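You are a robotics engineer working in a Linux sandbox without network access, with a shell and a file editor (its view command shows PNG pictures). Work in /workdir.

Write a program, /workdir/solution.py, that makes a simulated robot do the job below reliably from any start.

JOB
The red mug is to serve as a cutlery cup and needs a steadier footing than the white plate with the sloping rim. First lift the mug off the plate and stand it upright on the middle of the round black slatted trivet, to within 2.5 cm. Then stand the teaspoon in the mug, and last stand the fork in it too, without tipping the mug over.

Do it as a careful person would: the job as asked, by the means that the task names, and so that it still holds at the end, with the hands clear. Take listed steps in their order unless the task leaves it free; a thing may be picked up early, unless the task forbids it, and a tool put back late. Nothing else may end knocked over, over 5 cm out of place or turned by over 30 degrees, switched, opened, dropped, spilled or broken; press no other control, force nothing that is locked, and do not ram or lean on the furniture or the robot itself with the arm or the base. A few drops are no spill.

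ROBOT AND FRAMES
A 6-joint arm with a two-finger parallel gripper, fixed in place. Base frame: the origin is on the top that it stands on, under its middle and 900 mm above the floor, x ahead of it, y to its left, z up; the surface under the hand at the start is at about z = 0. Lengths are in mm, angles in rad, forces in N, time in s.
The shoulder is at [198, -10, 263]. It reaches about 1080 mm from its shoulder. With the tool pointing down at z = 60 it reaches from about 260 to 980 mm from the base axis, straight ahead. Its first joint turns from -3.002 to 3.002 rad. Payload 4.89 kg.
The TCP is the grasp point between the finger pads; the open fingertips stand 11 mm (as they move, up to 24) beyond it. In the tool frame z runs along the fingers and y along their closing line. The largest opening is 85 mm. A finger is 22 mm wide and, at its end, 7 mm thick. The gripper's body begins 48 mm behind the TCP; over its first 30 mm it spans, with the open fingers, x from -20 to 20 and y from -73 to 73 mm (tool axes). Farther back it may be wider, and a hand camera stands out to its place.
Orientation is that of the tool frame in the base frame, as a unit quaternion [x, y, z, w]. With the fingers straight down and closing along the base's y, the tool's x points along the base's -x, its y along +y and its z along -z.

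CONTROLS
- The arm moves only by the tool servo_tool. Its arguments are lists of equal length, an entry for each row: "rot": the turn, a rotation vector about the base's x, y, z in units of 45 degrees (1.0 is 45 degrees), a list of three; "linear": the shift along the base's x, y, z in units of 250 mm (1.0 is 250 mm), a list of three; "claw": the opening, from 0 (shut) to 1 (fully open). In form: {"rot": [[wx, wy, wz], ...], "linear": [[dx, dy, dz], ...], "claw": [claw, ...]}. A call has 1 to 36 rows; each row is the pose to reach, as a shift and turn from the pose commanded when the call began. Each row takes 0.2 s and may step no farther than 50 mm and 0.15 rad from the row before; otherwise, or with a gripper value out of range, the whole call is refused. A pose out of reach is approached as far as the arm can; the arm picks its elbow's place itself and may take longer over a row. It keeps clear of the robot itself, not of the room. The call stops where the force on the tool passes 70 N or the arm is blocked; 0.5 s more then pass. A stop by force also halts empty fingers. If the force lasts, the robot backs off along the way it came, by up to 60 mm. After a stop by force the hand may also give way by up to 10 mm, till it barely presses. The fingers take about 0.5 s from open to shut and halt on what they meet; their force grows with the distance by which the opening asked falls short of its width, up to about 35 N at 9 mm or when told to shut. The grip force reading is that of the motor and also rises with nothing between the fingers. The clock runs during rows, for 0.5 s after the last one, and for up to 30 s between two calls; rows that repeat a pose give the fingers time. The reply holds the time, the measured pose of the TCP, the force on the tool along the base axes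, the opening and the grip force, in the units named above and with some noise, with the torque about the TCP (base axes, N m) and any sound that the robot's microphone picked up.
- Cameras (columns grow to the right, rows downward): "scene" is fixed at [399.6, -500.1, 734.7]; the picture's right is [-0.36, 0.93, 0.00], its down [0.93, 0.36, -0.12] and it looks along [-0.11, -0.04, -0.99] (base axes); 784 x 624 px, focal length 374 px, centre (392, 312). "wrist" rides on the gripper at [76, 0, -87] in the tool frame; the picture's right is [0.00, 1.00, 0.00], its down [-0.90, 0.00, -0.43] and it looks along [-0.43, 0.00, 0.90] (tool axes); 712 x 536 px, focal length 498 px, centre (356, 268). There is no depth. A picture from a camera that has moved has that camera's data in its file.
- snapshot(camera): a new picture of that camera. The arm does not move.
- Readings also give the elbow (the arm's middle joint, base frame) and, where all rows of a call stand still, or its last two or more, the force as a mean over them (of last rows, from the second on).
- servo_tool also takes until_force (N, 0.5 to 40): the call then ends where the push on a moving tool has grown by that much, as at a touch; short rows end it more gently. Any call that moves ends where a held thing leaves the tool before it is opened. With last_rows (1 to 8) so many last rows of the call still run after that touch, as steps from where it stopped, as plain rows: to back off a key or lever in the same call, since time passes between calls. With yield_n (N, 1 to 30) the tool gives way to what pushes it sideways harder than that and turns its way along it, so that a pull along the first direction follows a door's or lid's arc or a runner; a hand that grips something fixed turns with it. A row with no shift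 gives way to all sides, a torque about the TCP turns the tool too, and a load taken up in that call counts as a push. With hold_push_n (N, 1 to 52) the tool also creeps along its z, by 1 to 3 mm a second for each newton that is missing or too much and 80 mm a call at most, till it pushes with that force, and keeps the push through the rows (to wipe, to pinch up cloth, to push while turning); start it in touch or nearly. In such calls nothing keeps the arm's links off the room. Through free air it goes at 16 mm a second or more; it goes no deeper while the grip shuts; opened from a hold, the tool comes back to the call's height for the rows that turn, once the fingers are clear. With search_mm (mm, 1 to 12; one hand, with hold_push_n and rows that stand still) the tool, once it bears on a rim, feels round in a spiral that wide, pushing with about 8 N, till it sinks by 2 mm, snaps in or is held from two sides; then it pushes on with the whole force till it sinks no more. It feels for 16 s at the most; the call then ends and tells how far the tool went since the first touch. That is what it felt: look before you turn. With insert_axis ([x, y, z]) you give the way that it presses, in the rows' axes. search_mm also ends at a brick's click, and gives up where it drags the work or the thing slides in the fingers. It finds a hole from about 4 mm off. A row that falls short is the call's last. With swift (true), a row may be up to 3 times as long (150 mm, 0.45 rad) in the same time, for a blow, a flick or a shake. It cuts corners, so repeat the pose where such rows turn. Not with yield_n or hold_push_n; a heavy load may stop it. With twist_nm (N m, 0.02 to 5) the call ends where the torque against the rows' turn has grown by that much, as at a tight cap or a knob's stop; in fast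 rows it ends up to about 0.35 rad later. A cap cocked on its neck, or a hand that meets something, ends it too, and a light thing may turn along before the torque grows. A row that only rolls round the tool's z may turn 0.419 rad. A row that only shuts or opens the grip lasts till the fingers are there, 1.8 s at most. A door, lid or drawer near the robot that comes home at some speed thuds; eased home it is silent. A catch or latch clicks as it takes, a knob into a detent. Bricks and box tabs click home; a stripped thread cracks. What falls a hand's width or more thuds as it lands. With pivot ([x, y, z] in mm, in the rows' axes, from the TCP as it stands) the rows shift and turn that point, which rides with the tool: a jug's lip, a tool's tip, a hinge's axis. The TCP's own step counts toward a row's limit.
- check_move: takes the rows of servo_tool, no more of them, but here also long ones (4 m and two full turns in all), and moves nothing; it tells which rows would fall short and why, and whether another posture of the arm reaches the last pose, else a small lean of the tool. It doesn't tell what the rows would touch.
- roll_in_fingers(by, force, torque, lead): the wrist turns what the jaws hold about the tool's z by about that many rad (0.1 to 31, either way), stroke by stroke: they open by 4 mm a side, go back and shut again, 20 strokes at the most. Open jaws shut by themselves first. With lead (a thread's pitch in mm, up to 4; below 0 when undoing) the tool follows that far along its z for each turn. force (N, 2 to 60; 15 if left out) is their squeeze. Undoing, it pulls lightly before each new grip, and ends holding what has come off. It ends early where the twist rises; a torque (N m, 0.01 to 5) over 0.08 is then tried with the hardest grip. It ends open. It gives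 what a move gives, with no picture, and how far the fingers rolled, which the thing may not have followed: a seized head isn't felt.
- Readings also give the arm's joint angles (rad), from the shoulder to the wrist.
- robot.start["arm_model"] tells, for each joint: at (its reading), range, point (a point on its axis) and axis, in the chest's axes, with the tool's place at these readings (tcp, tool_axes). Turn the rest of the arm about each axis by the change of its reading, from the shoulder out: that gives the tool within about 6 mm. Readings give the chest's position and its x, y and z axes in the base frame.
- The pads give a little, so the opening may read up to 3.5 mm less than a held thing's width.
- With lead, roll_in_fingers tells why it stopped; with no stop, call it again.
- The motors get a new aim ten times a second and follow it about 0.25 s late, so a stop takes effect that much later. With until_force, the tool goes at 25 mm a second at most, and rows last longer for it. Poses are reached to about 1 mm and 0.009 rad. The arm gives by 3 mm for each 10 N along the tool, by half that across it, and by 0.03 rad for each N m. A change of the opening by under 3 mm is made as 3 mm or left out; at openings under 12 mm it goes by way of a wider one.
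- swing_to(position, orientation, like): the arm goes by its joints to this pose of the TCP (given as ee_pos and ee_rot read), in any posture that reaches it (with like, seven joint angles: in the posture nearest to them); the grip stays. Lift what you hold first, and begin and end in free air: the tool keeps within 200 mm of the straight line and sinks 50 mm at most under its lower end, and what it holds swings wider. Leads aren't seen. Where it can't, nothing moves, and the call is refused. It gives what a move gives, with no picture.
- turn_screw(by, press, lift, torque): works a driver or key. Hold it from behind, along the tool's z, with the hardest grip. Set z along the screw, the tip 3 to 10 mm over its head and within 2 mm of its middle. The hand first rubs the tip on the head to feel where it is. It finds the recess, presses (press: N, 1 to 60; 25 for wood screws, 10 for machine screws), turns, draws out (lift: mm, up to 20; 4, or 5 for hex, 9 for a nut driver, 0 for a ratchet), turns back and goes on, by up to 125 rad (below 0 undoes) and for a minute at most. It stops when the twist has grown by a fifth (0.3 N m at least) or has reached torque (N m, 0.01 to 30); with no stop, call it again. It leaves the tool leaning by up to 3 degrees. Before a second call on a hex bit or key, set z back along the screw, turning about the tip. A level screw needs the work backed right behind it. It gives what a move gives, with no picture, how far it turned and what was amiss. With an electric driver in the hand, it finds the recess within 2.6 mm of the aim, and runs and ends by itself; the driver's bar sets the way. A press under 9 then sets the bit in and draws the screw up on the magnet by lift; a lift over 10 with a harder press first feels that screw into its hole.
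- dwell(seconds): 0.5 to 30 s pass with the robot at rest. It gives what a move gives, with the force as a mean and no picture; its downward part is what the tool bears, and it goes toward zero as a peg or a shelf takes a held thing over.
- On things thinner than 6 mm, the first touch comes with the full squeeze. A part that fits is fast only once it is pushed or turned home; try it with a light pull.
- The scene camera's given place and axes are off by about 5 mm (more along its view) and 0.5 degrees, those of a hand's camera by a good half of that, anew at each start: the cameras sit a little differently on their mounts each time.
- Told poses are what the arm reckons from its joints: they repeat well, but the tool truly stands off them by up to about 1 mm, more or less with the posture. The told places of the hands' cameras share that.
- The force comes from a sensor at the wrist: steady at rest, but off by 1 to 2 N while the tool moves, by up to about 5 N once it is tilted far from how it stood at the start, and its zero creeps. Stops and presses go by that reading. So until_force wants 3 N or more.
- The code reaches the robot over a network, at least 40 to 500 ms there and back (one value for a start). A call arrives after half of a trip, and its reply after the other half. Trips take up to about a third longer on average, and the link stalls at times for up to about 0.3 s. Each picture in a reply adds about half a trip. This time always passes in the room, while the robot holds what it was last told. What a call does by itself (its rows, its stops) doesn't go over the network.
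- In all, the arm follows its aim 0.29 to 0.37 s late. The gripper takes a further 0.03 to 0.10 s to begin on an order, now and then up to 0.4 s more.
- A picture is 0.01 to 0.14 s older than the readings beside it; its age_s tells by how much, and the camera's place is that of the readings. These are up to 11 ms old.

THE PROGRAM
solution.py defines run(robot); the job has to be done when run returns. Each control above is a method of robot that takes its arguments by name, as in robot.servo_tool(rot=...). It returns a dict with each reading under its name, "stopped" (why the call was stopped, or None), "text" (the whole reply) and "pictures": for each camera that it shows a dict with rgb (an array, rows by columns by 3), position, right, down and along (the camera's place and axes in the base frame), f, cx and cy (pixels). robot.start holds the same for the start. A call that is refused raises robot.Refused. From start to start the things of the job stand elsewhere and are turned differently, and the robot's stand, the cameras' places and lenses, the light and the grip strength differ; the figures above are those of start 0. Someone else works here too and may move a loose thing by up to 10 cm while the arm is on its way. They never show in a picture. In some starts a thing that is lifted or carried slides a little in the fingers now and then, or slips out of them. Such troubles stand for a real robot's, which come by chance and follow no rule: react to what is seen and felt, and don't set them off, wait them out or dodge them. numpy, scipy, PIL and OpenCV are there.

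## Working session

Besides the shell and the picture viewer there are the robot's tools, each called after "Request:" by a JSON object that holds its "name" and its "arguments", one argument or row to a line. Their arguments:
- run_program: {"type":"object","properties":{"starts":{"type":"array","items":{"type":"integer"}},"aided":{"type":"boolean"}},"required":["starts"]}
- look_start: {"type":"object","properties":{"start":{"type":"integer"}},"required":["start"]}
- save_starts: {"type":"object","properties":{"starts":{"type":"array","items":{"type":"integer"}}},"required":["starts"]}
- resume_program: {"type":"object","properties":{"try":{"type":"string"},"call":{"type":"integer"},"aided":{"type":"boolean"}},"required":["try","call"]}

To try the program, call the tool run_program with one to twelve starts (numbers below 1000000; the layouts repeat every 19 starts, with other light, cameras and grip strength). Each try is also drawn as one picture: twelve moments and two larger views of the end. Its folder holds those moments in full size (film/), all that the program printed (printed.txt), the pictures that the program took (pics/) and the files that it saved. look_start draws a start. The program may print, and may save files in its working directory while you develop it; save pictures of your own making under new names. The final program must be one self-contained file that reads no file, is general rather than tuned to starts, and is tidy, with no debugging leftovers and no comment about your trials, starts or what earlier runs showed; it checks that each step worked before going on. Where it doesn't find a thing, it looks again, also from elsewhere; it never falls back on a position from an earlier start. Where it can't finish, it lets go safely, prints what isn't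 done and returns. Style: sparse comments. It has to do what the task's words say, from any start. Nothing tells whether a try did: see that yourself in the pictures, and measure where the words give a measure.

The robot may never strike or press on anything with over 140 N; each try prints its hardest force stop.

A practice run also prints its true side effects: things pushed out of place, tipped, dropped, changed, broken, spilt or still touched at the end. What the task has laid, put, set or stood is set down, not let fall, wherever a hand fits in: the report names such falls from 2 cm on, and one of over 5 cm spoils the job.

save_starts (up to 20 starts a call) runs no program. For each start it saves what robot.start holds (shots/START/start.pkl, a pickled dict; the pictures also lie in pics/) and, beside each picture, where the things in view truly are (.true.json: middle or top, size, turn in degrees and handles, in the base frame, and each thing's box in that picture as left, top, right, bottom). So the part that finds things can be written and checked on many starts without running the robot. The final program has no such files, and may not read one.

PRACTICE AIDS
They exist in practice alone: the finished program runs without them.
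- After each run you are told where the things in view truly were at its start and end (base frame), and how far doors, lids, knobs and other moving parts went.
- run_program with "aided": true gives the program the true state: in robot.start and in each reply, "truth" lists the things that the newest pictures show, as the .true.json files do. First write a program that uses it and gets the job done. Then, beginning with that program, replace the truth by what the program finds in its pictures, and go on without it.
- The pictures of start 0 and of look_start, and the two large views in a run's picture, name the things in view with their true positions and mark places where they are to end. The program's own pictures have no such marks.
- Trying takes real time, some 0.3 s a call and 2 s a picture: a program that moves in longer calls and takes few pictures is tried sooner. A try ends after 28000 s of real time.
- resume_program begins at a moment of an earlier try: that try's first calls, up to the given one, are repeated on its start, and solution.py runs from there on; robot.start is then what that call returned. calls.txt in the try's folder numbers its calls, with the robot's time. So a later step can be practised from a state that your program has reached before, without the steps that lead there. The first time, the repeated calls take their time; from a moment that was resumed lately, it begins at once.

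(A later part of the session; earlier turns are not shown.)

View /workdir/dev/a.png

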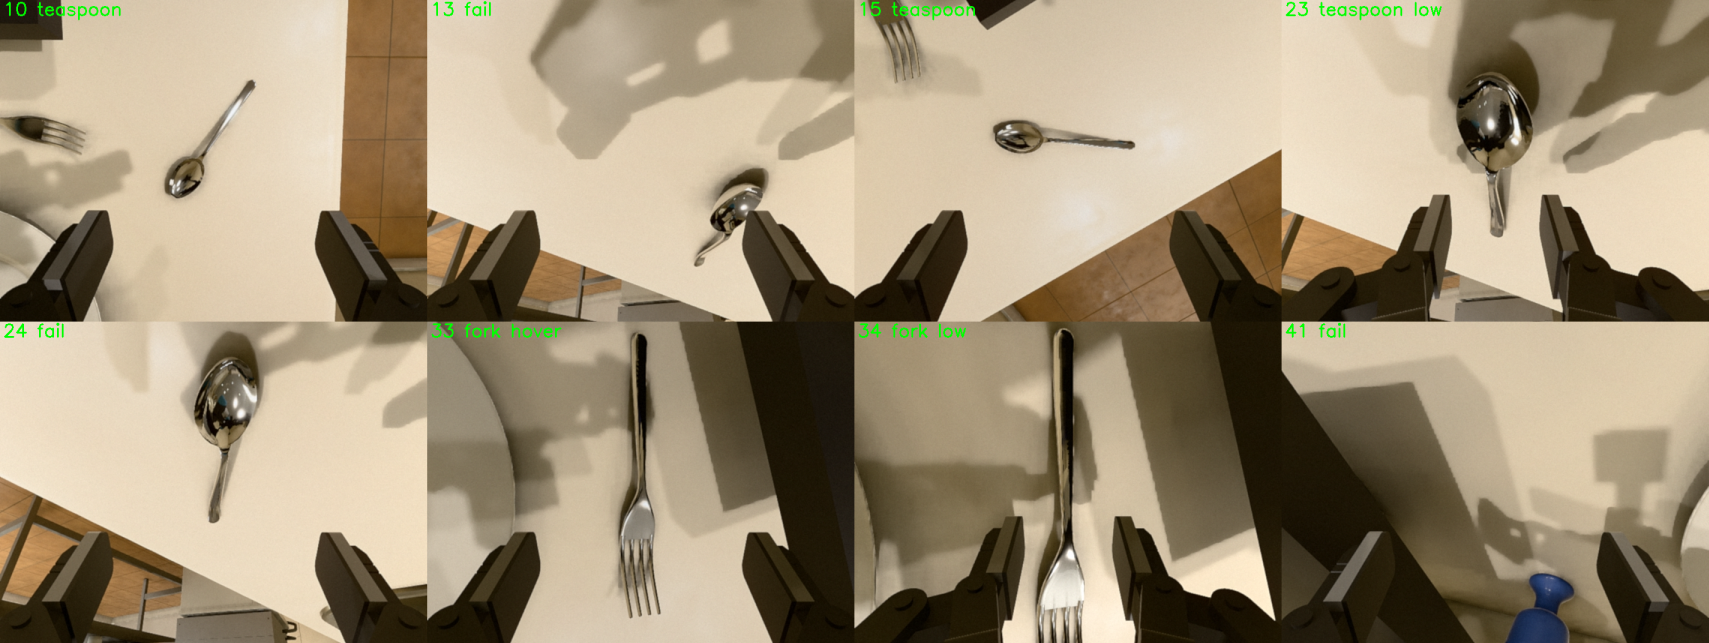

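```bash
cd /workdir; ls; ls dev dev/src; cat dev/build.sh; cat dev/src/10_head.py dev/src/20_model.py
```

```text
dev
pics
runs
shots
solution.py
start0
dev:
a.png
b.png
base0.py
build.sh
c.png
cal2.pkl
data.py
geo.py
layouts.py
mont.py
short.sh
sol.py
src
t1.py
t2.py
t3.py
t4.py
t5.py
t6.py
tab.py

dev/src:
10_head.py
20_model.py
30_plan.py
35_plan2.py
90_aided.py
91_calib.py
92_touch.py
#!/bin/bash
# usage: build.sh parts...  -> solution.py
cd /workdir/dev/src; cat "$@" > /workdir/solution.py; cp /workdir/solution.py /workdir/dev/sol.py
"""Stand the red mug on the trivet, then stand the teaspoon and the fork in it.

Lengths are in mm and angles in rad, in the base frame unless a name says otherwise.
"""
import itertools
from dataclasses import dataclass

import cv2
import numpy as np
from scipy import ndimage, optimize
from scipy.spatial.transform import Rotation

UP = np.array([0.0, 0.0, 1.0])

MUG_R, MUG_WALL, MUG_H, MUG_DEPTH, MUG_HANDLE = 39.0, 3.0, 95.0, 88.0, 77.0
TRIVET_R, TRIVET_H = 90.0, 18.0
PLATE_R, PLATE_H, PLATE_WELL = 134.0, 25.0, 6.0
EGG_CUP_R, EGG_CUP_H = 25.0, 62.0

# Rows: place along the piece (handle to head), half width, height when it lies face up.
PROFILES = {
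    "teaspoon": np.array([
        (-70, 1.5, 1.6), (-68, 3.3, 1.5), (-64, 4.4, 1.4), (-52, 4.4, 1.2), (-40, 4.1, 2.6),
        (-20, 3.3, 6.7), (0, 2.5, 10.5), (15, 2.0, 12.7), (22, 2.0, 12.4), (25, 2.6, 11.7),
        (28, 7.0, 10.5), (33, 11.0, 9.8), (40, 13.7, 9.5), (47, 14.5, 9.5), (55, 13.0, 9.3),
        (63, 9.0, 9.2), (68, 5.0, 9.0), (70, 2.0, 9.0)]),
    "fork": np.array([
        (-97.5, 1.5, 2.5), (-95.5, 4.0, 2.4), (-91, 5.6, 2.0), (-80, 5.6, 1.3), (-60, 5.2, 2.8),
        (-40, 4.4, 5.5), (-20, 3.2, 8.2), (0, 2.3, 10.5), (12, 2.2, 11.5), (18, 3.2, 11.3),
        (25, 6.3, 10.4), (33, 9.8, 8.5), (40, 11.7, 6.6), (48, 12.3, 4.0), (60, 11.7, 1.2),
        (70, 11.5, 3.0), (80, 11.4, 8.0), (90, 11.3, 15.0), (97.5, 11.2, 20.5)]),
}

SHOULDER = np.array([60.0, 0.0, 263.0])
UPPER_ARM, FOREARM, UPPER_OFFSET, WRIST_OFFSET, WRIST_LINK, TOOL_LINK = 425, 392, 138, 133, 100, 242
ROLL_LIMIT = 3.0
PEDESTAL = np.array([(-128.0, -228.0, 60.0), (144.0, 123.0, 100.0)])
MAST = np.array([-95.0, -190.0])
CAMERA_IN_TOOL = np.array([76.0, 0.0, -87.0])
CAMERA_PITCH = 0.445
FULL_OPENING = 85.0


class Setback(Exception):
    """A step did not work; the job looks again and retries."""


def unit(v):
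    v = np.asarray(v, float)
    return v / np.maximum(np.linalg.norm(v, axis=-1, keepdims=True), 1e-9)


def dot(a, b):
    return np.sum(a * b, axis=-1)


def length(v):
    return np.linalg.norm(v, axis=-1)


def heading(angle):
    return np.stack([np.cos(angle), np.sin(angle), np.zeros_like(angle, float)], -1)


def bearing(v):
    return np.arctan2(v[..., 1], v[..., 0])


def wrap(angle):
    return (angle + np.pi) % (2 * np.pi) - np.pi


def at_height(xy, z):
    return np.array([xy[0], xy[1], z], float)


def frame(z, x):
    """Rotation matrices with the given z axis and their x axis nearest to x."""
    z = unit(z)
    x = unit(x - z * dot(x, z)[..., None])
    return np.stack(np.broadcast_arrays(x, np.cross(z, x), z), -1)


def place(points, p, R):
    return points @ np.swapaxes(R, -1, -2) + p[..., None, :]


def grid(*axes):
    return np.array(list(itertools.product(*axes)), float).T


@dataclass
class Round:
    """A round thing: the middle of its top, its radius and, for the mug, its handle's bearing."""
    top: np.ndarray
    radius: float
    handle: float = None


@dataclass
class Piece:
    """A piece of cutlery; the axes are handle to head, across, and face."""
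    name: str
    origin: np.ndarray
    axes: np.ndarray

    @property
    def half_length(self):
        return PROFILES[self.name][-1, 0]

    def half_width(self, s):
        return np.interp(s, *PROFILES[self.name][:, :2].T)

    def spine(self, s):
        s = np.asarray(s, float)
        height = np.interp(s, *PROFILES[self.name][:, ::2].T)
        return self.origin + np.stack([s, 0 * s, height], -1) @ self.axes.T

    def balls(self):
        s = np.linspace(-self.half_length, self.half_length, 22)
        across = np.maximum(self.half_width(s) - 2, 0)[:, None] * self.axes[:, 1]
        points = np.vstack([self.spine(s) + across, self.spine(s) - across])
        return np.c_[points, np.full(len(points), 2.0)]

    def moved(self, p, R):
        return Piece(self.name, p + R @ self.origin, R @ self.axes)

    def seen_from(self, p, R):
        return self.moved(-R.T @ p, R.T)


# ---------------------------------------------------------------- arm and room

def fingertip(opening):
    """How far the fingertips stand beyond the TCP."""
    return np.interp(opening, [0, 15, 34, 51, 68, 85], [23.8, 23.8, 22.8, 20.4, 16.4, 10.7])


def hand_balls(opening):
    """Balls (x, y, z, radius) in the tool frame: those of the fingers, and of the rest."""
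    tip, half = fingertip(opening), opening / 2
    share = opening / FULL_OPENING
    fingers, body = [], [(83, 0, -98, 21), (55, 0, -115, 12), (0, 0, -70, 24)]
    for side, x in itertools.product((-1, 1), (-1, 1)):
        fingers += [(7 * x, side * (half + 4), tip - back, 4.5) for back in (4.5, 15, 26)]
        body += [(6 * x, side * (half + 7), tip - 42, 9),
                 (8 * x, side * (half + 24), tip - 50, 11),
                 (8 * x, side * (56 + 7 * share), -68 - 24 * share, 11),
                 (-40, side * 10, -99 + 10 * x, 17)]
    body += [(0, 0, z, 41) for z in (-112, -150, -195, -242, -270)]
    return np.array(fingers, float), np.array(body, float)


def posture(p, R):
    """The arm's link points for tool poses, with the elbow up and the wrist unflipped."""
    z = R[..., 2]
    w3 = p - TOOL_LINK * z
    reach = np.maximum(length((w3 - SHOULDER)[..., :2]), WRIST_OFFSET + 1)
    pan = bearing(w3 - SHOULDER) - np.arcsin(WRIST_OFFSET / reach)
    out, left = heading(pan), heading(pan + np.pi / 2)
    link = unit(np.cross(z, left))
    w2 = w3 - WRIST_LINK * link
    w1 = w2 - WRIST_OFFSET * left
    span = length(w1 - SHOULDER)
    bend = (UPPER_ARM ** 2 + span ** 2 - FOREARM ** 2) / (2 * UPPER_ARM * span)
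    rise = np.arctan2((w1 - SHOULDER)[..., 2], dot(w1 - SHOULDER, out))
    rise = (rise + np.arccos(np.clip(bend, -1, 1)))[..., None]
    elbow = SHOULDER + UPPER_ARM * (out * np.cos(rise) + UP * np.sin(rise))
    roll = np.arctan2(dot(R[..., 1], link), -dot(R[..., 0], link))
    return dict(w1=w1, w2=w2, elbow=elbow, left=left, link=link, span=span, roll=roll,
                aslant=np.abs(dot(z, left)))


def with_roll(p, z, roll):
    """Tool orientations with the given z axis and reading of the last joint."""
    link = posture(p, frame(z, heading(0.3)))["link"]
    return frame(z, -link * np.cos(roll)[..., None] - np.cross(z, link) * np.sin(roll)[..., None])


def to_segment(points, a, b):
    a, b = a[..., None, :], b[..., None, :]
    t = np.clip(dot(points - a, b - a) / dot(b - a, b - a), 0, 1)
    return length(points - a - t[..., None] * (b - a))


def beyond(*excess):
    """Signed distance to a solid, given how far a point lies outside each of its bounds."""
    excess = np.stack(np.broadcast_arrays(*excess), -1)
    return length(np.maximum(excess, 0)) + np.minimum(excess.max(-1), 0)


def to_pedestal(points):
    outside = np.abs(points - PEDESTAL.mean(0)) - np.ptp(PEDESTAL, axis=0) / 2
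    return beyond(*np.moveaxis(outside, -1, 0))


class Room:
    """What is known to stand on the counter, and how far the room is known to be free."""
    WAYS = heading(np.radians(np.arange(0, 360, 7.5)))

    def __init__(self):
        self.things = {}
        self.extent = np.full(len(self.WAYS), -np.inf)
        for x, y in itertools.product(PEDESTAL[:, 0], PEDESTAL[:, 1]):
            self.mark_free(np.array([x, y, 0.0]), 0)

    def mark_free(self, point, radius):
        # Walls are flat, so whatever lies between things in the room is in the room too.
        self.extent = np.maximum(self.extent, self.WAYS @ point + radius)

    def note(self, name, thing):
        self.things[name] = thing
        if isinstance(thing, Round):
            self.mark_free(thing.top, thing.radius)
        else:
            for end in thing.spine([-thing.half_length, thing.half_length]):
                self.mark_free(end, 15)

    def overhang(self, points, radii):
        return ((points @ self.WAYS.T - self.extent).max(-1) + radii).max(-1)

    def gap(self, points, radii, skip=()):
        """Least distance from balls to the things on the counter and to the pedestal."""
        z = points[..., 2]
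        gap = to_pedestal(points)
        for name, thing in self.things.items():
            if name in skip:
                continue
            if isinstance(thing, Piece):
                stations = thing.spine(np.linspace(-1, 1, 7) * thing.half_length)
                widths = thing.half_width(np.linspace(-5 / 6, 5 / 6, 6) * thing.half_length)
                for a, b, width in zip(stations, stations[1:], widths):
                    gap = np.minimum(gap, to_segment(points, a, b) - width)
                continue
            off, above = length((points - thing.top)[..., :2]), z - thing.top[2]
            if name == "mug":
                gap = np.minimum(gap, beyond(np.abs(off - MUG_R + MUG_WALL / 2) - MUG_WALL / 2, above))
                if thing.handle is not None:
                    ear = thing.top + heading(thing.handle) * (MUG_HANDLE - 18)
                    gap = np.minimum(gap, beyond(length((points - ear)[..., :2]) - 18, above + 6))
            else:
                gap = np.minimum(gap, beyond(off - thing.radius, above))
        return (gap - radii).min(-1)

    def assess(self, p, R, opening, load=None, skip=()):
        """Margins of tool poses: to the arm itself, of the fingers, body and load, to the walls."""
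        fingers, body = hand_balls(opening)
        arm = posture(p, R)
        w1, left = arm["w1"], arm["left"]
        hand = place(body[:, :3], p, R)
        links = np.stack([arm["w2"], arm["w2"] - 25 * arm["link"], arm["w2"] + 25 * left,
                          w1, w1 - 20 * left, w1 + 60 * left,
                          *(w1 + t * (arm["elbow"] - w1) for t in (0.2, 0.4, 0.6))], -2)
        points = np.concatenate([hand, links], -2)
        radii = np.r_[body[:, 3], np.full(links.shape[-2], 43.0)]
        shoulder = SHOULDER + UPPER_OFFSET * left
        outer = slice(len(body) + 3)
        own = np.min([
            (to_segment(points, shoulder, arm["elbow"] + UPPER_OFFSET * left) - radii)[..., outer].min(-1) - 78,
            (to_segment(points, SHOULDER, shoulder + 20 * left) - radii)[..., outer].min(-1) - 84,
            (to_segment(hand, w1, arm["elbow"]) - body[:, 3]).min(-1) - 60,
            (to_segment(points, SHOULDER * [1, 1, 0], SHOULDER) - radii).min(-1) - 98,
            (length(points[..., :2] - MAST) - radii).min(-1) - 41,
            (to_pedestal(points) - radii).min(-1) - 5,
            arm["span"] - 152, 800 - arm["span"],
            150 * (ROLL_LIMIT - np.abs(arm["roll"])), 300 * (0.92 - arm["aslant"])], 0)
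        tips = place(fingers[:, :3], p, R)
        margins = dict(own=own, roll=arm["roll"], fingers=self.gap(tips, fingers[:, 3], skip),
                       body=np.minimum(self.gap(points, radii, skip), (points[..., 2] - radii).min(-1)),
                       overhang=self.overhang(points, radii), load=np.full(own.shape, 99.0),
                       low=(tips[..., 2] - fingers[:, 3]).min(-1))
        if load is not None:
            held = place(load[:, :3], p, R)
            margins["load"] = self.gap(held, load[:, 3], skip)
            margins["low"] = np.minimum(margins["low"], (held[..., 2] - load[:, 3]).min(-1))
            margins["overhang"] = np.maximum(margins["overhang"], self.overhang(held, load[:, 3]))
        return margins


def lack(margin, wanted):
    return np.maximum(wanted - margin, 0)


def hazard(m, fingers=8, body=18, load=6):
    """A cost that is zero where all margins are ample and steep where they run out."""
    cost = 100.0 * (m["own"] < 0) + lack(m["own"], 0) + 0.05 * lack(m["own"], 20)
    for key, wanted in (("fingers", fingers), ("body", body), ("load", load)):
        cost = cost + 6 * (lack(m[key], wanted) / wanted) ** 2 + 60.0 * (m[key] < 0)
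    return cost + 0.06 * np.maximum(m["overhang"] + 12, 0)


def line(p0, R0, p1, R1, step=10.0):
    turn = Rotation.from_matrix(R1 @ R0.T).as_rotvec()
    n = int(max(length(p1 - p0) / step, length(turn) / 0.05)) + 1
    t = np.linspace(0, 1, n + 1)[1:, None]
    return p0 + t * (p1 - p0), Rotation.from_rotvec(t * turn).as_matrix() @ R0


def sweep(p0, R0, p1, R1, bulge):
    """A path on which the last joint turns evenly, bowed away from the arm's base by bulge."""
    rolls = posture(np.array([p0, p1]), np.array([R0, R1]))["roll"]
    n = int(max(length(p1 - p0) / 20, abs(rolls[1] - rolls[0]) / 0.1, length(R1[:, 2] - R0[:, 2]) / 0.07)) + 2
    t = np.linspace(0, 1, n + 1)[1:, None]
    p = p0 + t * (p1 - p0)
    p = p + unit((p - SHOULDER) * [1, 1, 0]) * bulge * np.sin(np.pi * t)
    z = unit(R0[:, 2] + t * (R1[:, 2] - R0[:, 2]))
    return p, with_roll(p, z, rolls[0] + t[:, 0] * (rolls[1] - rolls[0]))


def join(*paths):
    return tuple(np.concatenate(part) for part in zip(*paths))


class Arm:
    def __init__(self, robot, room):
        self.robot, self.room = robot, room
        self.state = robot.start
        self.opening = FULL_OPENING
        self.load = None

    @property
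    def p(self):
        return np.array(self.state["ee_pos"], float)

    @property
    def R(self):
        return Rotation.from_quat(self.state["ee_rot"]).as_matrix()

    @property
    def width(self):
        return float(self.state["gripper_width"])

    def rows(self, p, R):
        turns = Rotation.from_matrix(R @ self.R.T).as_rotvec()
        return dict(rot=(turns / (np.pi / 4)).tolist(), linear=((p - self.p) / 250).tolist(),
                    claw=[self.opening / FULL_OPENING] * len(p))

    def can_follow(self, path):
        keep = np.unique(np.linspace(0, len(path[0]) - 1, 36).round().astype(int))
        try:
            reply = self.robot.check_move(**self.rows(path[0][keep], path[1][keep]))
        except self.robot.Refused:
            return True
        return "fall short" not in reply["text"]

    def follow(self, path, speed=35.0, **options):
        """Go along a path at up to speed mm a row, easing in and out; returns why it stopped."""
        p, R = join((self.p[None], self.R[None]), path)
        turns = Rotation.from_matrix(R[1:] @ np.swapaxes(R[:-1], 1, 2)).as_rotvec()
        steps = np.maximum(length(np.diff(p, axis=0)) / speed, length(turns) / (speed / 320))
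        clock = np.r_[0, np.cumsum(steps + 1e-6)]
        n = int(np.ceil(clock[-1])) + (0 if options else 2)
        paces = np.minimum(1, 0.4 * np.minimum(np.arange(1, n + 1), np.arange(n, 0, -1)))
        paces = np.ones(n) if options else paces
        index = np.interp(np.cumsum(paces) / paces.sum() * clock[-1], clock, np.arange(len(p)))
        i = np.minimum(index.astype(int), len(turns) - 1)
        share = (index - i)[:, None]
        p, R = p[i] + share * (p[i + 1] - p[i]), Rotation.from_rotvec(share * turns[i]).as_matrix() @ R[i]
        for part in np.array_split(np.arange(n), (n + 35) // 36):
            self.state = self.robot.servo_tool(**self.rows(p[part], R[part]), **options)
            if self.state["stopped"]:
                return self.state["stopped"]
            if length(self.p - p[part[-1]]) > 6:
                return "the arm fell short"
        return None

    def shift(self, offset, speed=25.0, **options):
        return self.follow(line(self.p, self.R, self.p + offset, self.R), speed, **options)

    def feel(self, p, R, force=4.0, speed=5.0):
        """Go straight to a pose, but stop at a touch; returns why it stopped."""
        return self.follow(line(self.p, self.R, p, R), speed, until_force=force)

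    def grip(self, opening, rows=3):
        self.opening = float(np.clip(opening, 0, FULL_OPENING))
        self.state = self.robot.servo_tool(rot=[[0, 0, 0]] * rows, linear=[[0, 0, 0]] * rows,
                                           claw=[self.opening / FULL_OPENING] * rows)

    def routes(self, p1, R1, skip=()):
        """Paths from here to a pose as (cost, path), the best first."""
        p0, R0 = self.p, self.R
        opening = max(self.opening, self.width)
        ends = self.room.assess(np.array([p0, p1]), np.array([R0, R1]), opening, self.load, skip)
        found = []
        for level, bulge in itertools.product((0, 90, 140, 190, 240, 300), (0, 50, 110)):
            a, b = at_height(p0, max(p0[2], level)), at_height(p1, max(p1[2], level))
            if level and level <= min(p0[2], p1[2]):
                continue
            path = join(line(p0, R0, a, R0, 20), sweep(a, R0, b, R1, bulge), line(b, R1, p1, R1, 20))
            m = self.room.assess(*path, opening, self.load, skip)
            m["own"] = m["own"] - min(0, ends["own"][0] - 1)
            wanted = {key: np.clip(ends[key].min(), 3, 22) for key in ("fingers", "body", "load")}
            cost = hazard(m, **wanted).max() + lack(m["low"], min(ends["low"].min() - 1, 25)).max()
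            cost += 100 * (np.abs(np.diff(m["roll"])).max(initial=0) > 1)
            found.append((cost + 0.002 * length(np.diff(path[0], axis=0)).sum(), path))
        return sorted(found, key=lambda item: item[0])

    def travel(self, p, R, speed=35.0, skip=()):
        for cost, path in self.routes(p, R, skip)[:6]:
            if cost < 50 and self.can_follow(path):
                stopped = self.follow(path, speed)
                if stopped:
                    raise Setback(stopped)
                return
        raise Setback("no clear way")
```

```bash
cd /workdir/dev; cat src/30_plan.py src/35_plan2.py src/90_aided.py
```

```text
# ---------------------------------------------------------------- plans

CUTLERY_OPENING, RELEASE_OPENING, HOVER = 26.0, 20.0, 75.0
# Where a piece may be held, by the end that is to go down (1: head, -1: handle).
HOLDS = {"teaspoon": {1: (-45, -36, -27), -1: (12,)},
         "fork": {1: (-60, -40, -20), -1: (6,)}}


@dataclass
class Hold:
    """A grasp: the tool's pose, the way out from it, the end to go down and the piece in the tool."""
    p: np.ndarray
    R: np.ndarray
    way_out: np.ndarray
    end: int
    station: float
    piece: Piece
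    cost: float


def plan_holds(room, piece, ground=0.0):
    """Grasps of a lying piece, the best first. The hand leans towards the end that stays up."""
    options = [(end, s) for end, stations in HOLDS[piece.name].items() for s in stations]
    which, tilt, roll, side, slant = grid(range(len(options)), np.radians([0, 10, 20, 28, 36, 44, 52]),
                                          np.radians([0, -10, 10, -20, 20, -30, 30]), (1, -1), (0, 1))
    end, station = np.array(options)[which.astype(int)].T
    along = unit(piece.axes[:, 0] * [1, 1, 0])
    lower = end[:, None] * along
    down = -UP * np.cos(roll)[:, None] + np.cross(UP, along) * np.sin(roll)[:, None]
    z = down * np.cos(tilt)[:, None] + lower * np.sin(tilt)[:, None]
    R = frame(z, -side[:, None] * lower)
    corners = grid((-11, 11), np.array([-1, 1]) * (CUTLERY_OPENING / 2 + 7), [fingertip(CUTLERY_OPENING)]).T
    height = ground + 0.5 - (corners @ R[:, 2].T).min(0)
    # The piece crosses the pads just inside their lower corners.
    target = piece.spine(station)
    in_pad = -side * 0 + side * np.interp(tilt, [0, 0.2, 0.8], [0, 2, 7])
    depth = (target[:, 2] - height - in_pad * R[:, 2, 0]) / R[:, 2, 2]
    p = target - in_pad[:, None] * R[..., 0] - depth[:, None] * z
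    bite = fingertip(0) - depth
    way_out = np.where(slant[:, None] > 0, -z, UP)
    cost = (0.12 * lack(bite, 5) ** 2 + 60 * (bite < 0.5) + 0.05 * lack(-np.abs(np.degrees(tilt) - 24), -4)
            + 6 * np.abs(roll) + 0.3 * (side < 0) + 0.05 * slant)
    cost += END_COST[piece.name][0] * (end > 0) + END_COST[piece.name][1] * (end < 0)
    worst = 0
    for rise, opening in ((0, CUTLERY_OPENING), (25, CUTLERY_OPENING), (HOVER, FULL_OPENING)):
        margins = room.assess(p + rise * way_out, R, opening, skip=(piece.name,))
        worst = np.maximum(worst, hazard(margins))
    cost += worst
    return [Hold(p[i], R[i], way_out[i], int(end[i]), station[i], piece.seen_from(p[i], R[i]), cost[i])
            for i in np.argsort(cost)[:60] if cost[i] < 50]


END_COST = {"teaspoon": (0, 1.5), "fork": (1.0, 0)}


@dataclass
class Stand:
    """How a held piece goes into the mug: the tool's places over it and in it, and its turn."""
    over: np.ndarray
    inside: np.ndarray
    R: np.ndarray
    cost: float


def plan_stands(room, hold):
    """Ways to stand the held piece in the mug, leaning nearly as it will rest, the best first."""
    mug, piece = room.things["mug"], hold.piece
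    tip = piece.spine(hold.end * piece.half_length)
    shaft = unit(tip - piece.spine(hold.end * (piece.half_length - 95)))
    way, lean, aside, lift = grid(np.radians(np.arange(0, 360, 15)), np.radians([12, 20, 27]), (-15, 0, 15), (3, 9))
    lower = -UP * np.cos(lean)[:, None] + heading(way) * np.sin(lean)[:, None]
    R = frame(lower, heading(way)) @ frame(shaft, -UP).T
    beside = mug.top + heading(way + np.pi / 2) * aside[:, None]
    foot = beside + heading(way) * (0.5 * MUG_DEPTH * np.tan(lean))[:, None] - UP * (MUG_DEPTH - lift)[:, None]
    inside = foot - R @ tip
    over = beside + 22 * UP - R @ tip
    load = piece.balls()
    skip = (piece.name, "trivet")
    cost = 0.05 * np.degrees(np.radians(27) - lean) + 0.06 * lift + 0.02 * np.abs(aside)
    cost += 0.03 * lack(-np.degrees(np.arccos(-R[:, 2, 2])), -45)
    worst = hazard(room.assess(inside, R, RELEASE_OPENING, None, skip), fingers=7, body=12)
    worst = np.maximum(worst, hazard(room.assess(inside - 45 * R[..., 2], R, RELEASE_OPENING, None, skip), 7, 12))
    for share in (0, 0.25, 0.5, 0.75, 1):
        margins = room.assess(over + share * (inside - over), R, 6, load, skip)
        margins["load"] = np.maximum(margins["load"], 0) + 0.1 * np.minimum(margins["load"], 0) * 0
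        worst = np.maximum(worst, hazard(margins, fingers=7, body=12, load=8))
    cost += worst
    return [Stand(over[i], inside[i], R[i], cost[i]) for i in np.argsort(cost)[:8] if cost[i] < 50]


def resting(piece, mug, end, way):
    """A piece that stands in the mug with its foot towards the bearing way, leaning on the rim."""
    lower = unit(heading(way) * 2 * (MUG_R - MUG_WALL - 3) - UP * MUG_DEPTH)
    tip = np.array([end * piece.half_length, 0, PROFILES[piece.name][0 if end < 0 else -1, 2]])
    local = Piece(piece.name, np.zeros(3), np.eye(3))
    shaft = unit(tip - local.spine(end * (piece.half_length - 110)))
    R = frame(lower, UP) @ frame(shaft, UP).T
    foot = mug.top + heading(way) * (MUG_R - MUG_WALL - 3) - UP * MUG_DEPTH
    return Piece(piece.name, foot - R @ tip, R)


def plan_views(arm, target, distance, steep=0.5):
    """Tool poses from which the hand camera sees a point from about that distance, the best first."""
    way, slope, spin = grid(np.radians(np.arange(0, 360, 30)), (0.05, 0.25, 0.45, 0.65), np.radians(np.arange(0, 360, 30)))
    sight = -UP * np.cos(slope)[:, None] - heading(way) * np.sin(slope)[:, None]
    pitch = CAMERA_PITCH - 0.08
    R = frame(sight, heading(spin)) @ Rotation.from_rotvec([0, pitch, 0]).as_matrix()
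    p = target - distance * sight - R @ CAMERA_IN_TOOL
    margins = arm.room.assess(p, R, FULL_OPENING)
    here = posture(arm.p, arm.R)["roll"]
    cost = hazard(margins, 30, 30) + lack(margins["low"], 40) + 3 * lack(-slope, -0.25) + slope * steep
    cost += 0.2 * np.abs(margins["roll"] - here) + 0.002 * length(p - arm.p) + 0.5 * np.arccos(-R[:, 2, 2])
    return [(p[i], R[i]) for i in np.argsort(cost)[:5] if cost[i] < 50]


MUG_GRIP, MUG_HOVER = 20.0, 52.0


def plan_mug_grips(room, mug, trivet):
    """Upright grips across the mug, clear of its handle, with the turn for setting it down."""
    side, skew, turn = grid((0, np.pi), np.radians([0, -20, 20, -40, 40]), np.radians([0, -30, 30, -60, 60]))
    R0, R1 = (frame(-UP, heading(mug.handle + side + skew + t)) for t in (0, turn))
    cost = np.abs(skew) + 0.7 * np.abs(turn)
    rolls = []
    for top, R in ((mug.top, R0), (trivet.top + MUG_H * UP, R1)):
        margins = room.assess(np.tile(top - MUG_GRIP * UP, (len(R), 1)), R, FULL_OPENING, skip=("mug",))
        cost = cost + hazard(margins) + 0.3 * np.abs(margins["roll"])
        rolls.append(margins["roll"])
    cost += 100 * (np.abs(rolls[0] - rolls[1]) > 2.5)
    return [(R0[i], R1[i]) for i in np.argsort(cost)[:5] if cost[i] < 50]


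class Job:
    def __init__(self, robot):
        self.robot, self.room = robot, Room()
        self.arm = Arm(robot, self.room)
        self.room.mark_free(np.array(robot.start["pictures"]["scene"]["position"]), 0)
        self.room.mark_free(self.arm.p, 70)
        self.log = []
        self.lost = None
        self.learn(robot.start["truth"])

    def learn(self, truth):
        for t in truth:
            n = t["name"]
            if n == "mug":
                y = np.radians(t["yaw"])
                self.room.note(n, Round(at_height(np.array(t["centre"]) - 18.5 * heading(y), t["foot_top_z"][1]), 39, y))
            elif n in ("trivet", "dinner plate", "egg cup"):
                self.room.note(n.replace("dinner ", ""), Round(at_height(t["centre"], t["foot_top_z"][1]), t["size"][0] / 2))
            elif n in PROFILES and t["tilt"] < 20 and self.arm.load is None:
                self.room.note(n, Piece(n, at_height(t["centre"], t["foot_top_z"][0]), frame(UP, heading(np.radians(t["yaw"])))))

    def snap(self, tag, cam="wrist", learn=True):
        r = self.robot.snapshot(camera=cam)
        self.log.append(dict(tag=tag, cam=cam, pic=r["pictures"][cam], truth=r["truth"], p=self.arm.p, R=self.arm.R, width=self.arm.width))
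        if learn:
            self.learn(r["truth"])
        return {t["name"]: t for t in r["truth"]}

    def say(self, *a):
        s = self.arm.state
        print("%.0f" % s["clock"], *[("TOUCH" if isinstance(x,str) and "as much as was asked" in x else x) for x in a], "| w", s["gripper_width"], "g", s["grasp_force"], "F", s["force"], "z", s["ee_pos"][2], [l for l in s["text"].split("\n") if "sound" in l or "hear" in l])

    def view(self, target, distance, tag):
        for p, R in plan_views(self.arm, target, distance):
            try:
                self.arm.travel(p, R)
                return self.snap(tag)
            except Setback as e:
                print("view failed", e)

    def mug(self):
        arm, room = self.arm, self.room
        self.view(room.things["trivet"].top, 300, "trivet")
        self.view(room.things["mug"].top, 230, "mug")
        for _ in range(3):
            mug = room.things["mug"]
            R0, R1 = plan_mug_grips(room, mug, room.things["trivet"])[0]
            arm.travel(mug.top + MUG_HOVER * UP, R0)
            self.snap("mug hover")
            if length(room.things["mug"].top - mug.top) < 2:
                break
            print("MUG MOVED", mug.top, room.things["mug"].top)
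        self.say("down", arm.feel(mug.top - MUG_GRIP * UP, R0))
        self.snap("mug low")
        if length(room.things["mug"].top - mug.top) > 3: raise Setback("mug moved late")
        arm.grip(0)
        self.say("gripped")
        self.snap("mug gripped", learn=False)
        self.say("lift", arm.shift(38 * UP, 10))
        print(self.snap("mug lifted", learn=False).get("mug"))
        if abs(arm.width - 77) > 3: raise Setback("no mug")
        goal = at_height(room.things["trivet"].top, arm.p[2])
        for _ in range(3):
            self.say("carry", arm.follow(line(arm.p, arm.R, goal, R1), 25))
            T = self.snap("mug over")
            print(T.get("mug"), arm.p)
            if abs(arm.width - 77) > 3: raise Setback("mug lost")
            self.snap("mug over", "scene")
            goal = at_height(room.things["trivet"].top, arm.p[2])
            if length(goal - arm.p) < 5:
                break
            print("TRIVET MOVED")
        self.say("set", arm.feel(at_height(goal, TRIVET_H + MUG_H - MUG_GRIP - 6), R1))
        arm.grip(85)
        self.say("up", arm.shift((MUG_GRIP + MUG_HOVER) * UP, 15))
        self.snap("mug placed")
        self.view(room.things["mug"].top, 260, "mug check")

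    def piece(self, name):
        arm, room = self.arm, self.room
        arm.grip(85, 1)
        self.view(room.things[name].origin, 300, name)
        for _ in range(3):
            piece = room.things[name]
            options = []
            for hold in plan_holds(room, piece)[:8]:
                stands = plan_stands(room, hold)
                if stands:
                    options.append((hold.cost + stands[0].cost, hold))
            for cost, hold in sorted(options, key=lambda o: o[0]):
                z, u = hold.R[:, 2], piece.axes[:, 0]
                print(name, "end", hold.end, "s", hold.station, "tilt %.0f roll %.0f" % (np.degrees(np.arcsin(z @ u * hold.end)), np.degrees(np.arcsin(z @ piece.axes[:, 1]))), "side", np.sign(-hold.R[:, 0] @ u * hold.end), "cost %.1f" % cost)
                top = hold.p + HOVER * hold.way_out
                routes = arm.routes(top, hold.R)
                if routes[0][0] < 50 and arm.can_follow(join(routes[0][1], line(top, hold.R, hold.p, hold.R))):
                    break
                print("  REJECTED", routes[0][0])
            arm.travel(top, hold.R)
            self.snap(name + " hover")
            if length(room.things[name].origin - piece.origin) < 3:
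                break
            print("PIECE MOVED", piece.origin, room.things[name].origin)
        arm.opening = 40
        arm.follow(line(arm.p, arm.R, hold.p + 16 * hold.way_out, hold.R), 20)
        self.snap(name + " low")
        if length(room.things[name].origin - piece.origin) > 3: raise Setback("moved late")
        arm.grip(CUTLERY_OPENING, 1)
        self.say("touch", arm.feel(hold.p - 4 * UP, hold.R, 3.5, 2.5), (arm.p - hold.p).round(1))
        arm.shift(0.6 * UP)
        arm.grip(0)
        self.say("gripped", (arm.p - hold.p).round(1))
        hold.piece = piece.seen_from(arm.p, arm.R)
        arm.load = hold.piece.balls()
        del room.things[name]
        def off(T):
            if name in T:
                e = hold.piece.moved(arm.p, arm.R)
                c = e.origin + e.axes[:, 2] * (7 if name == "teaspoon" else 11)
                return "off", ((np.array(T[name]["centre"]) - c) @ e.axes).round(1), "tilt", T[name]["tilt"], "%.0f" % np.degrees(np.arccos(e.axes[2, 2]))
            return "unseen",
        self.say("lift", arm.shift(50 * hold.way_out, 12))
        room.things["old"] = piece
        if arm.width < 1:
            room.things[name] = room.things.pop("old")
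            raise Setback("empty")
        del room.things["old"]
        self.lost = (name, piece)
        print(*off(self.snap(name + " lifted")))
        for _ in range(3):
            mug = room.things["mug"]
            for stand in plan_stands(room, hold):
                routes = arm.routes(stand.over, stand.R)
                print("stand cost %.1f route %.1f tau %.0f" % (stand.cost, routes[0][0], np.degrees(np.arccos(-stand.R[2, 2]))))
                if routes[0][0] < 50 and arm.can_follow(join(routes[0][1], line(stand.over, stand.R, stand.inside, stand.R))):
                    break
                print("  REJECTED", routes[0][0])
            arm.travel(stand.over, stand.R, 28)
            self.say("over")
            print(*off(self.snap(name + " over")))
            self.snap(name + " over", "scene")
            if length(room.things["mug"].top - mug.top) < 3:
                break
            print("MUG MOVED")
        self.say("in", arm.feel(stand.inside, stand.R, 3.5, 5), (arm.p - stand.inside).round(1))
        print(*off(self.snap(name + " in")))
        arm.grip(RELEASE_OPENING)
        arm.load = self.lost = None
        self.say("out", arm.shift(-50 * arm.R[:, 2], 12))
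        room.things[name] = resting(piece, room.things["mug"], hold.end, bearing(-stand.R[:, 2]))
        arm.grip(85, 1)
        T = self.view(room.things["mug"].top + 20 * UP, 270, name + " check")
        print(T.get(name), room.things[name].origin + room.things[name].axes[:, 2] * 9, T.get("mug"))


def run(robot):
    import pickle, builtins, warnings
    warnings.simplefilter("ignore")
    global print
    f = open("log.txt", "w")
    print = lambda *a: builtins.print(*a, file=f, flush=True)
    job = Job(robot)
    try:
        for step in (job.mug, lambda: job.piece("teaspoon"), lambda: job.piece("fork")):
            for k in range(4):
                try:
                    step()
                    break
                except Setback as e:
                    job.say("RETRY", e, job.arm.p)
                    job.arm.load = None
                    if job.lost: job.room.things[job.lost[0]] = job.lost[1]
                    job.lost = None
                    job.arm.grip(85)
                    job.snap("fail"); print([t for t in job.snap("fail", "scene").values() if t["name"] in ("mug", "fork", "teaspoon")])
                    job.arm.shift(UP * max(5, 150 - job.arm.p[2]))
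    except Setback as e:
        job.say("SETBACK", e)
        print(job.arm.state["text"])
        job.snap("fail"); job.snap("fail", "scene")
    finally:
        for e in job.log:
            e["pic"] = dict(e["pic"]); e["pic"]["rgb"] = cv2.imencode(".png", e["pic"]["rgb"])[1]
        pickle.dump(job.log, open("log.pkl", "wb"))
```

```bash
cd /workdir/dev; cat data.py geo.py mont.py layouts.py tab.py short.sh t4.py; ls ../runs; ls ../shots/0 ../shots/0/pics; cat ../shots/0/pics/*scene*.true.json
```

```text
import pickle,glob,cv2,numpy as np,re
def load(run):
    L=pickle.load(open(f'/workdir/runs/{run}/log.pkl','rb'))
    for e in L:
        if e['pic']['rgb'].ndim<3: e['pic']['rgb']=cv2.imdecode(e['pic']['rgb'],1)
        e['T']={t['name']:t for t in e['truth']}; e['run']=run
    return L
def runs(pat='00[68]'): return sorted(p.split('/')[-2] for p in glob.glob(f'/workdir/runs/{pat}_start*/log.pkl'))
import numpy as np,cv2,pickle,json
def load(png):
    c=json.load(open(png[:-4]+'.json')); c={k:(np.array(v,float) if isinstance(v,list) else v) for k,v in c.items()}
    c['rgb']=cv2.imread(png)[:,:,::-1].copy(); return c
def proj(c,P):
    d=np.asarray(P,float)-c['position']; z=d@c['along']
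    return np.stack([c['cx']+c['f']*(d@c['right'])/z,c['cy']+c['f']*(d@c['down'])/z],-1)
def ray(c,u,v): return c['along']+c['right']*(u-c['cx'])/c['f']+c['down']*(v-c['cy'])/c['f']
def onz(c,u,v,z):
    r=ray(c,u,v); return c['position']+r*(z-c['position'][2])/r[2]
def ortho(c,x0,x1,y0,y1,z,res):
    X,Y=np.meshgrid(np.arange(x0,x1,res),np.arange(y1,y0,-res))
    uv=proj(c,np.stack([X,Y,np.full_like(X,z,dtype=float)],-1)).astype(np.float32)
    return cv2.remap(c['rgb'],uv[...,0],uv[...,1],cv2.INTER_CUBIC)
import sys,cv2,numpy as np
def mont(ims,cols,out,scale=1):
    h=max(i.shape[0] for i in ims);w=max(i.shape[1] for i in ims)
    rows=(len(ims)+cols-1)//cols
    M=np.zeros((rows*h,cols*w,3),np.uint8)
    for k,i in enumerate(ims):
        M[k//cols*h:k//cols*h+i.shape[0],k%cols*w:k%cols*w+i.shape[1]]=i
    if scale!=1: M=cv2.resize(M,None,fx=scale,fy=scale,interpolation=cv2.INTER_AREA if scale<1 else cv2.INTER_CUBIC)
    cv2.imwrite(out,M)
if __name__=='__main__':
    out=sys.argv[1];cols=int(sys.argv[2]);sc=float(sys.argv[3])
    ims=[]
    for f in sys.argv[4:]:
        i=cv2.imread(f);cv2.putText(i,f[-34:],(5,20),0,0.6,(0,255,0),2);ims.append(i)
    mont(ims,cols,out,sc)
import json,pickle,numpy as np
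EXTRA={2:{'egg cup':(220,-200)},5:{'dinner plate':(675,-200),'egg cup':(455,-320)},10:{'egg cup':(300,-350)},11:{'dinner plate':(720,-80),'egg cup':(500,-200)},15:{'egg cup':(346,-350)},16:{'dinner plate':(300,-405),'egg cup':(60,-335)},18:{}}
def truth(s):
    T={t['name']:t for t in json.load(open(f'/workdir/shots/{s}/pics/000_scene.true.json'))['things']}
    for k,v in EXTRA.get(s%19,{}).items(): T.setdefault(k,{'centre':[*v,0]})
    return T
def things(S,T):
    m=T['mug']; y=np.radians(m['yaw']); o={}
    o['mug']=S.Round(S.at_height(np.array(m['centre'])-18.5*S.heading(y),m['foot_top_z'][1]),39,y)
    o['trivet']=S.Round(S.at_height(T['trivet']['centre'],18),90)
    if 'dinner plate' in T:o['plate']=S.Round(S.at_height(T['dinner plate']['centre'],25),134)
    if 'egg cup' in T:o['egg cup']=S.Round(S.at_height(T['egg cup']['centre'],62),25)
    for n in ('teaspoon','fork'):
        if n in T:o[n]=S.Piece(n,S.at_height(T[n]['centre'],0),S.frame(S.UP,S.heading(np.radians(T[n]['yaw']))))
    return o
import json,pickle,sys,numpy as np
for s in map(int,sys.argv[1:]):
    t=json.load(open(f'shots/{s}/pics/000_scene.true.json'))['things']
    st=pickle.load(open(f'shots/{s}/start.pkl','rb'))
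    p=st['pictures']['scene']
    print(s,'ee',st['ee_pos'],st['ee_rot'],'cam',p['position'],p['f'],'q',st['joint angles'])
    for x in t:
        if x['name']=='clean mug': print('    ',x['name'],x['top'],x['size']);continue
        print('    ',x['name'],x['centre'],x['size'],x['yaw'],x.get('handles',''), '' if 'box' in x else 'NOBOX')
sed -E "s/\.0\b//g; s/'size': \[[^]]*\], //g; s/, 'handles': \[\[[^]]*\]\]//g; s/; the commanded pose[^|[]*//; s/'//g; s/ \[\]$//; s/F \[[^]]*\]//; s/name: //g; s/centre: //g; s/foot_top_z/z/g" "$@" | cut -c1-230
import sol as S,numpy as np,pickle,time
from layouts import *
from scipy.spatial.transform import Rotation as Rot
for s in range(19):
    st=pickle.load(open(f'../shots/{s}/start.pkl','rb'))
    room=S.Room()
    for k,v in things(S,truth(s)).items(): room.note(k,v)
    room.mark_free(st['pictures']['scene']['position'],0)
    p=np.array(st['ee_pos']);R=Rot.from_quat(st['ee_rot']).as_matrix()
    room.mark_free(p,70)
    if s<2: P=S.posture(p,R); print(P['roll'],st['joint angles'][6],P['elbow'],st['elbow'])
    room.things['mug'].top=room.things['trivet'].top+[0,0,95]
    for n in ('teaspoon','fork'):
        t=time.time()
        hs=S.plan_holds(room,room.things[n]); best=None
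        for h in hs[:6]:
            ss=S.plan_stands(room,h)
            if ss and (best is None or h.cost+ss[0].cost<best[0]): best=(h.cost+ss[0].cost,h,ss[0])
        if best is None: print(s,n,'NONE',len(hs)); continue
        _,h,sd=best
        pc=room.things[n]; u=pc.axes[:,0]; z=h.R[:,2]
        m=room.assess(h.p,h.R,26,skip=(n,)); m2=room.assess(sd.inside,sd.R,20,h.piece.balls(),skip=(n,'trivet'))
        way=S.bearing(-sd.R[:,2])
        print(s,n[:4],'end',h.end,'s',h.station,'tilt %.0f roll %.0f'%(np.degrees(np.arcsin(z@u*h.end)),np.degrees(np.arcsin(z@pc.axes[:,1]))),'side',int(np.sign(-h.R[:,0]@u*h.end)),'cost %.1f'%h.cost,{k:int(v) for k,v in m.items() if k in('own','fingers','body','overhang')},'| cost %.1f tau %.0f way %.0f'%(sd.cost,np.degrees(np.arccos(-sd.R[2,2])),np.degrees(way)),[int(v) for k,v in m2.items() if k in('own','fingers','body','overhang','load')],'%.1fs'%(time.time()-t))
        room.things[n]=S.resting(pc,room.things['mug'],h.end,way)
002_start7
003_start7
004_start9
005_start7
006_start0
006_start1
006_start15
006_start18
006_start2
006_start3
006_start4
006_start6
007_start7
008_start10
008_start11
008_start12
008_start13
008_start14
008_start16
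008_start18
008_start2
008_start5
008_start6
008_start8
008_start9
009_start10
010_start10
../shots/0:
pics
start.pkl

../shots/0/pics:
000_scene.json
000_scene.png
000_scene.true.json
000_wrist.json
000_wrist.png
000_wrist.true.json
{"time_s": 0.0, "things": [{"name": "mug", "centre": [318.0, -557.0, 54.0], "size": [116.0, 78.0, 95.0], "yaw": 135.0, "tilt": 0, "foot_top_z": [6.0, 101.0], "handles": [[280.0, -519.0, 62.0]], "box": [350, 275, 412, 324]}, {"name": "trivet", "centre": [484.0, -392.0, 9.0], "size": [180.0, 180.0, 18.0], "yaw": 135.0, "tilt": 0, "foot_top_z": [0.0, 18.0], "box": [386, 365, 481, 462]}, {"name": "teaspoon", "centre": [158.0, -284.0, 7.0], "size": [140.0, 29.0, 14.0], "yaw": -157.0, "tilt": 0, "foot_top_z": [0.0, 14.0], "handles": [[176.0, -277.0, 7.0]], "box": [531, 241, 546, 310]}, {"name": "clean mug", "top": [330.0, -569.0, 13.0], "size": [51.0, 51.0], "yaw": 135.0}, {"name": "fork", "centre": [248.0, -317.0, 11.0], "size": [195.0, 25.0, 22.0], "yaw": 52.0, "tilt": 0, "foot_top_z": [0.0, 22.0], "handles": [[231.0, -339.0, 7.0]], "box": [481, 270, 544, 356]}, {"name": "egg cup", "centre": [60.0, -506.0, 31.0], "size": [50.0, 50.0, 62.0], "yaw": 135.0, "tilt": 0, "foot_top_z": [0.0, 62.0], "box": [441, 169, 469, 205]}, {"name": "dinner plate", "centre": [301.0, -576.0, 13.0], "size": [270.0, 266.0, 25.0], "yaw": 135.0, "tilt": 0, "foot_top_z": [0.0, 25.0], "box": [308, 221, 447, 358]}]}
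```

```bash
cd /workdir/dev; python mont.py a.png 3 0.8 ../shots/{0,1,2,3,5,6}/pics/000_scene.png; python mont.py b.png 3 0.8 ../shots/{0,1,2,3,5,6}/pics/000_wrist.png
```

```text
(no output)
```

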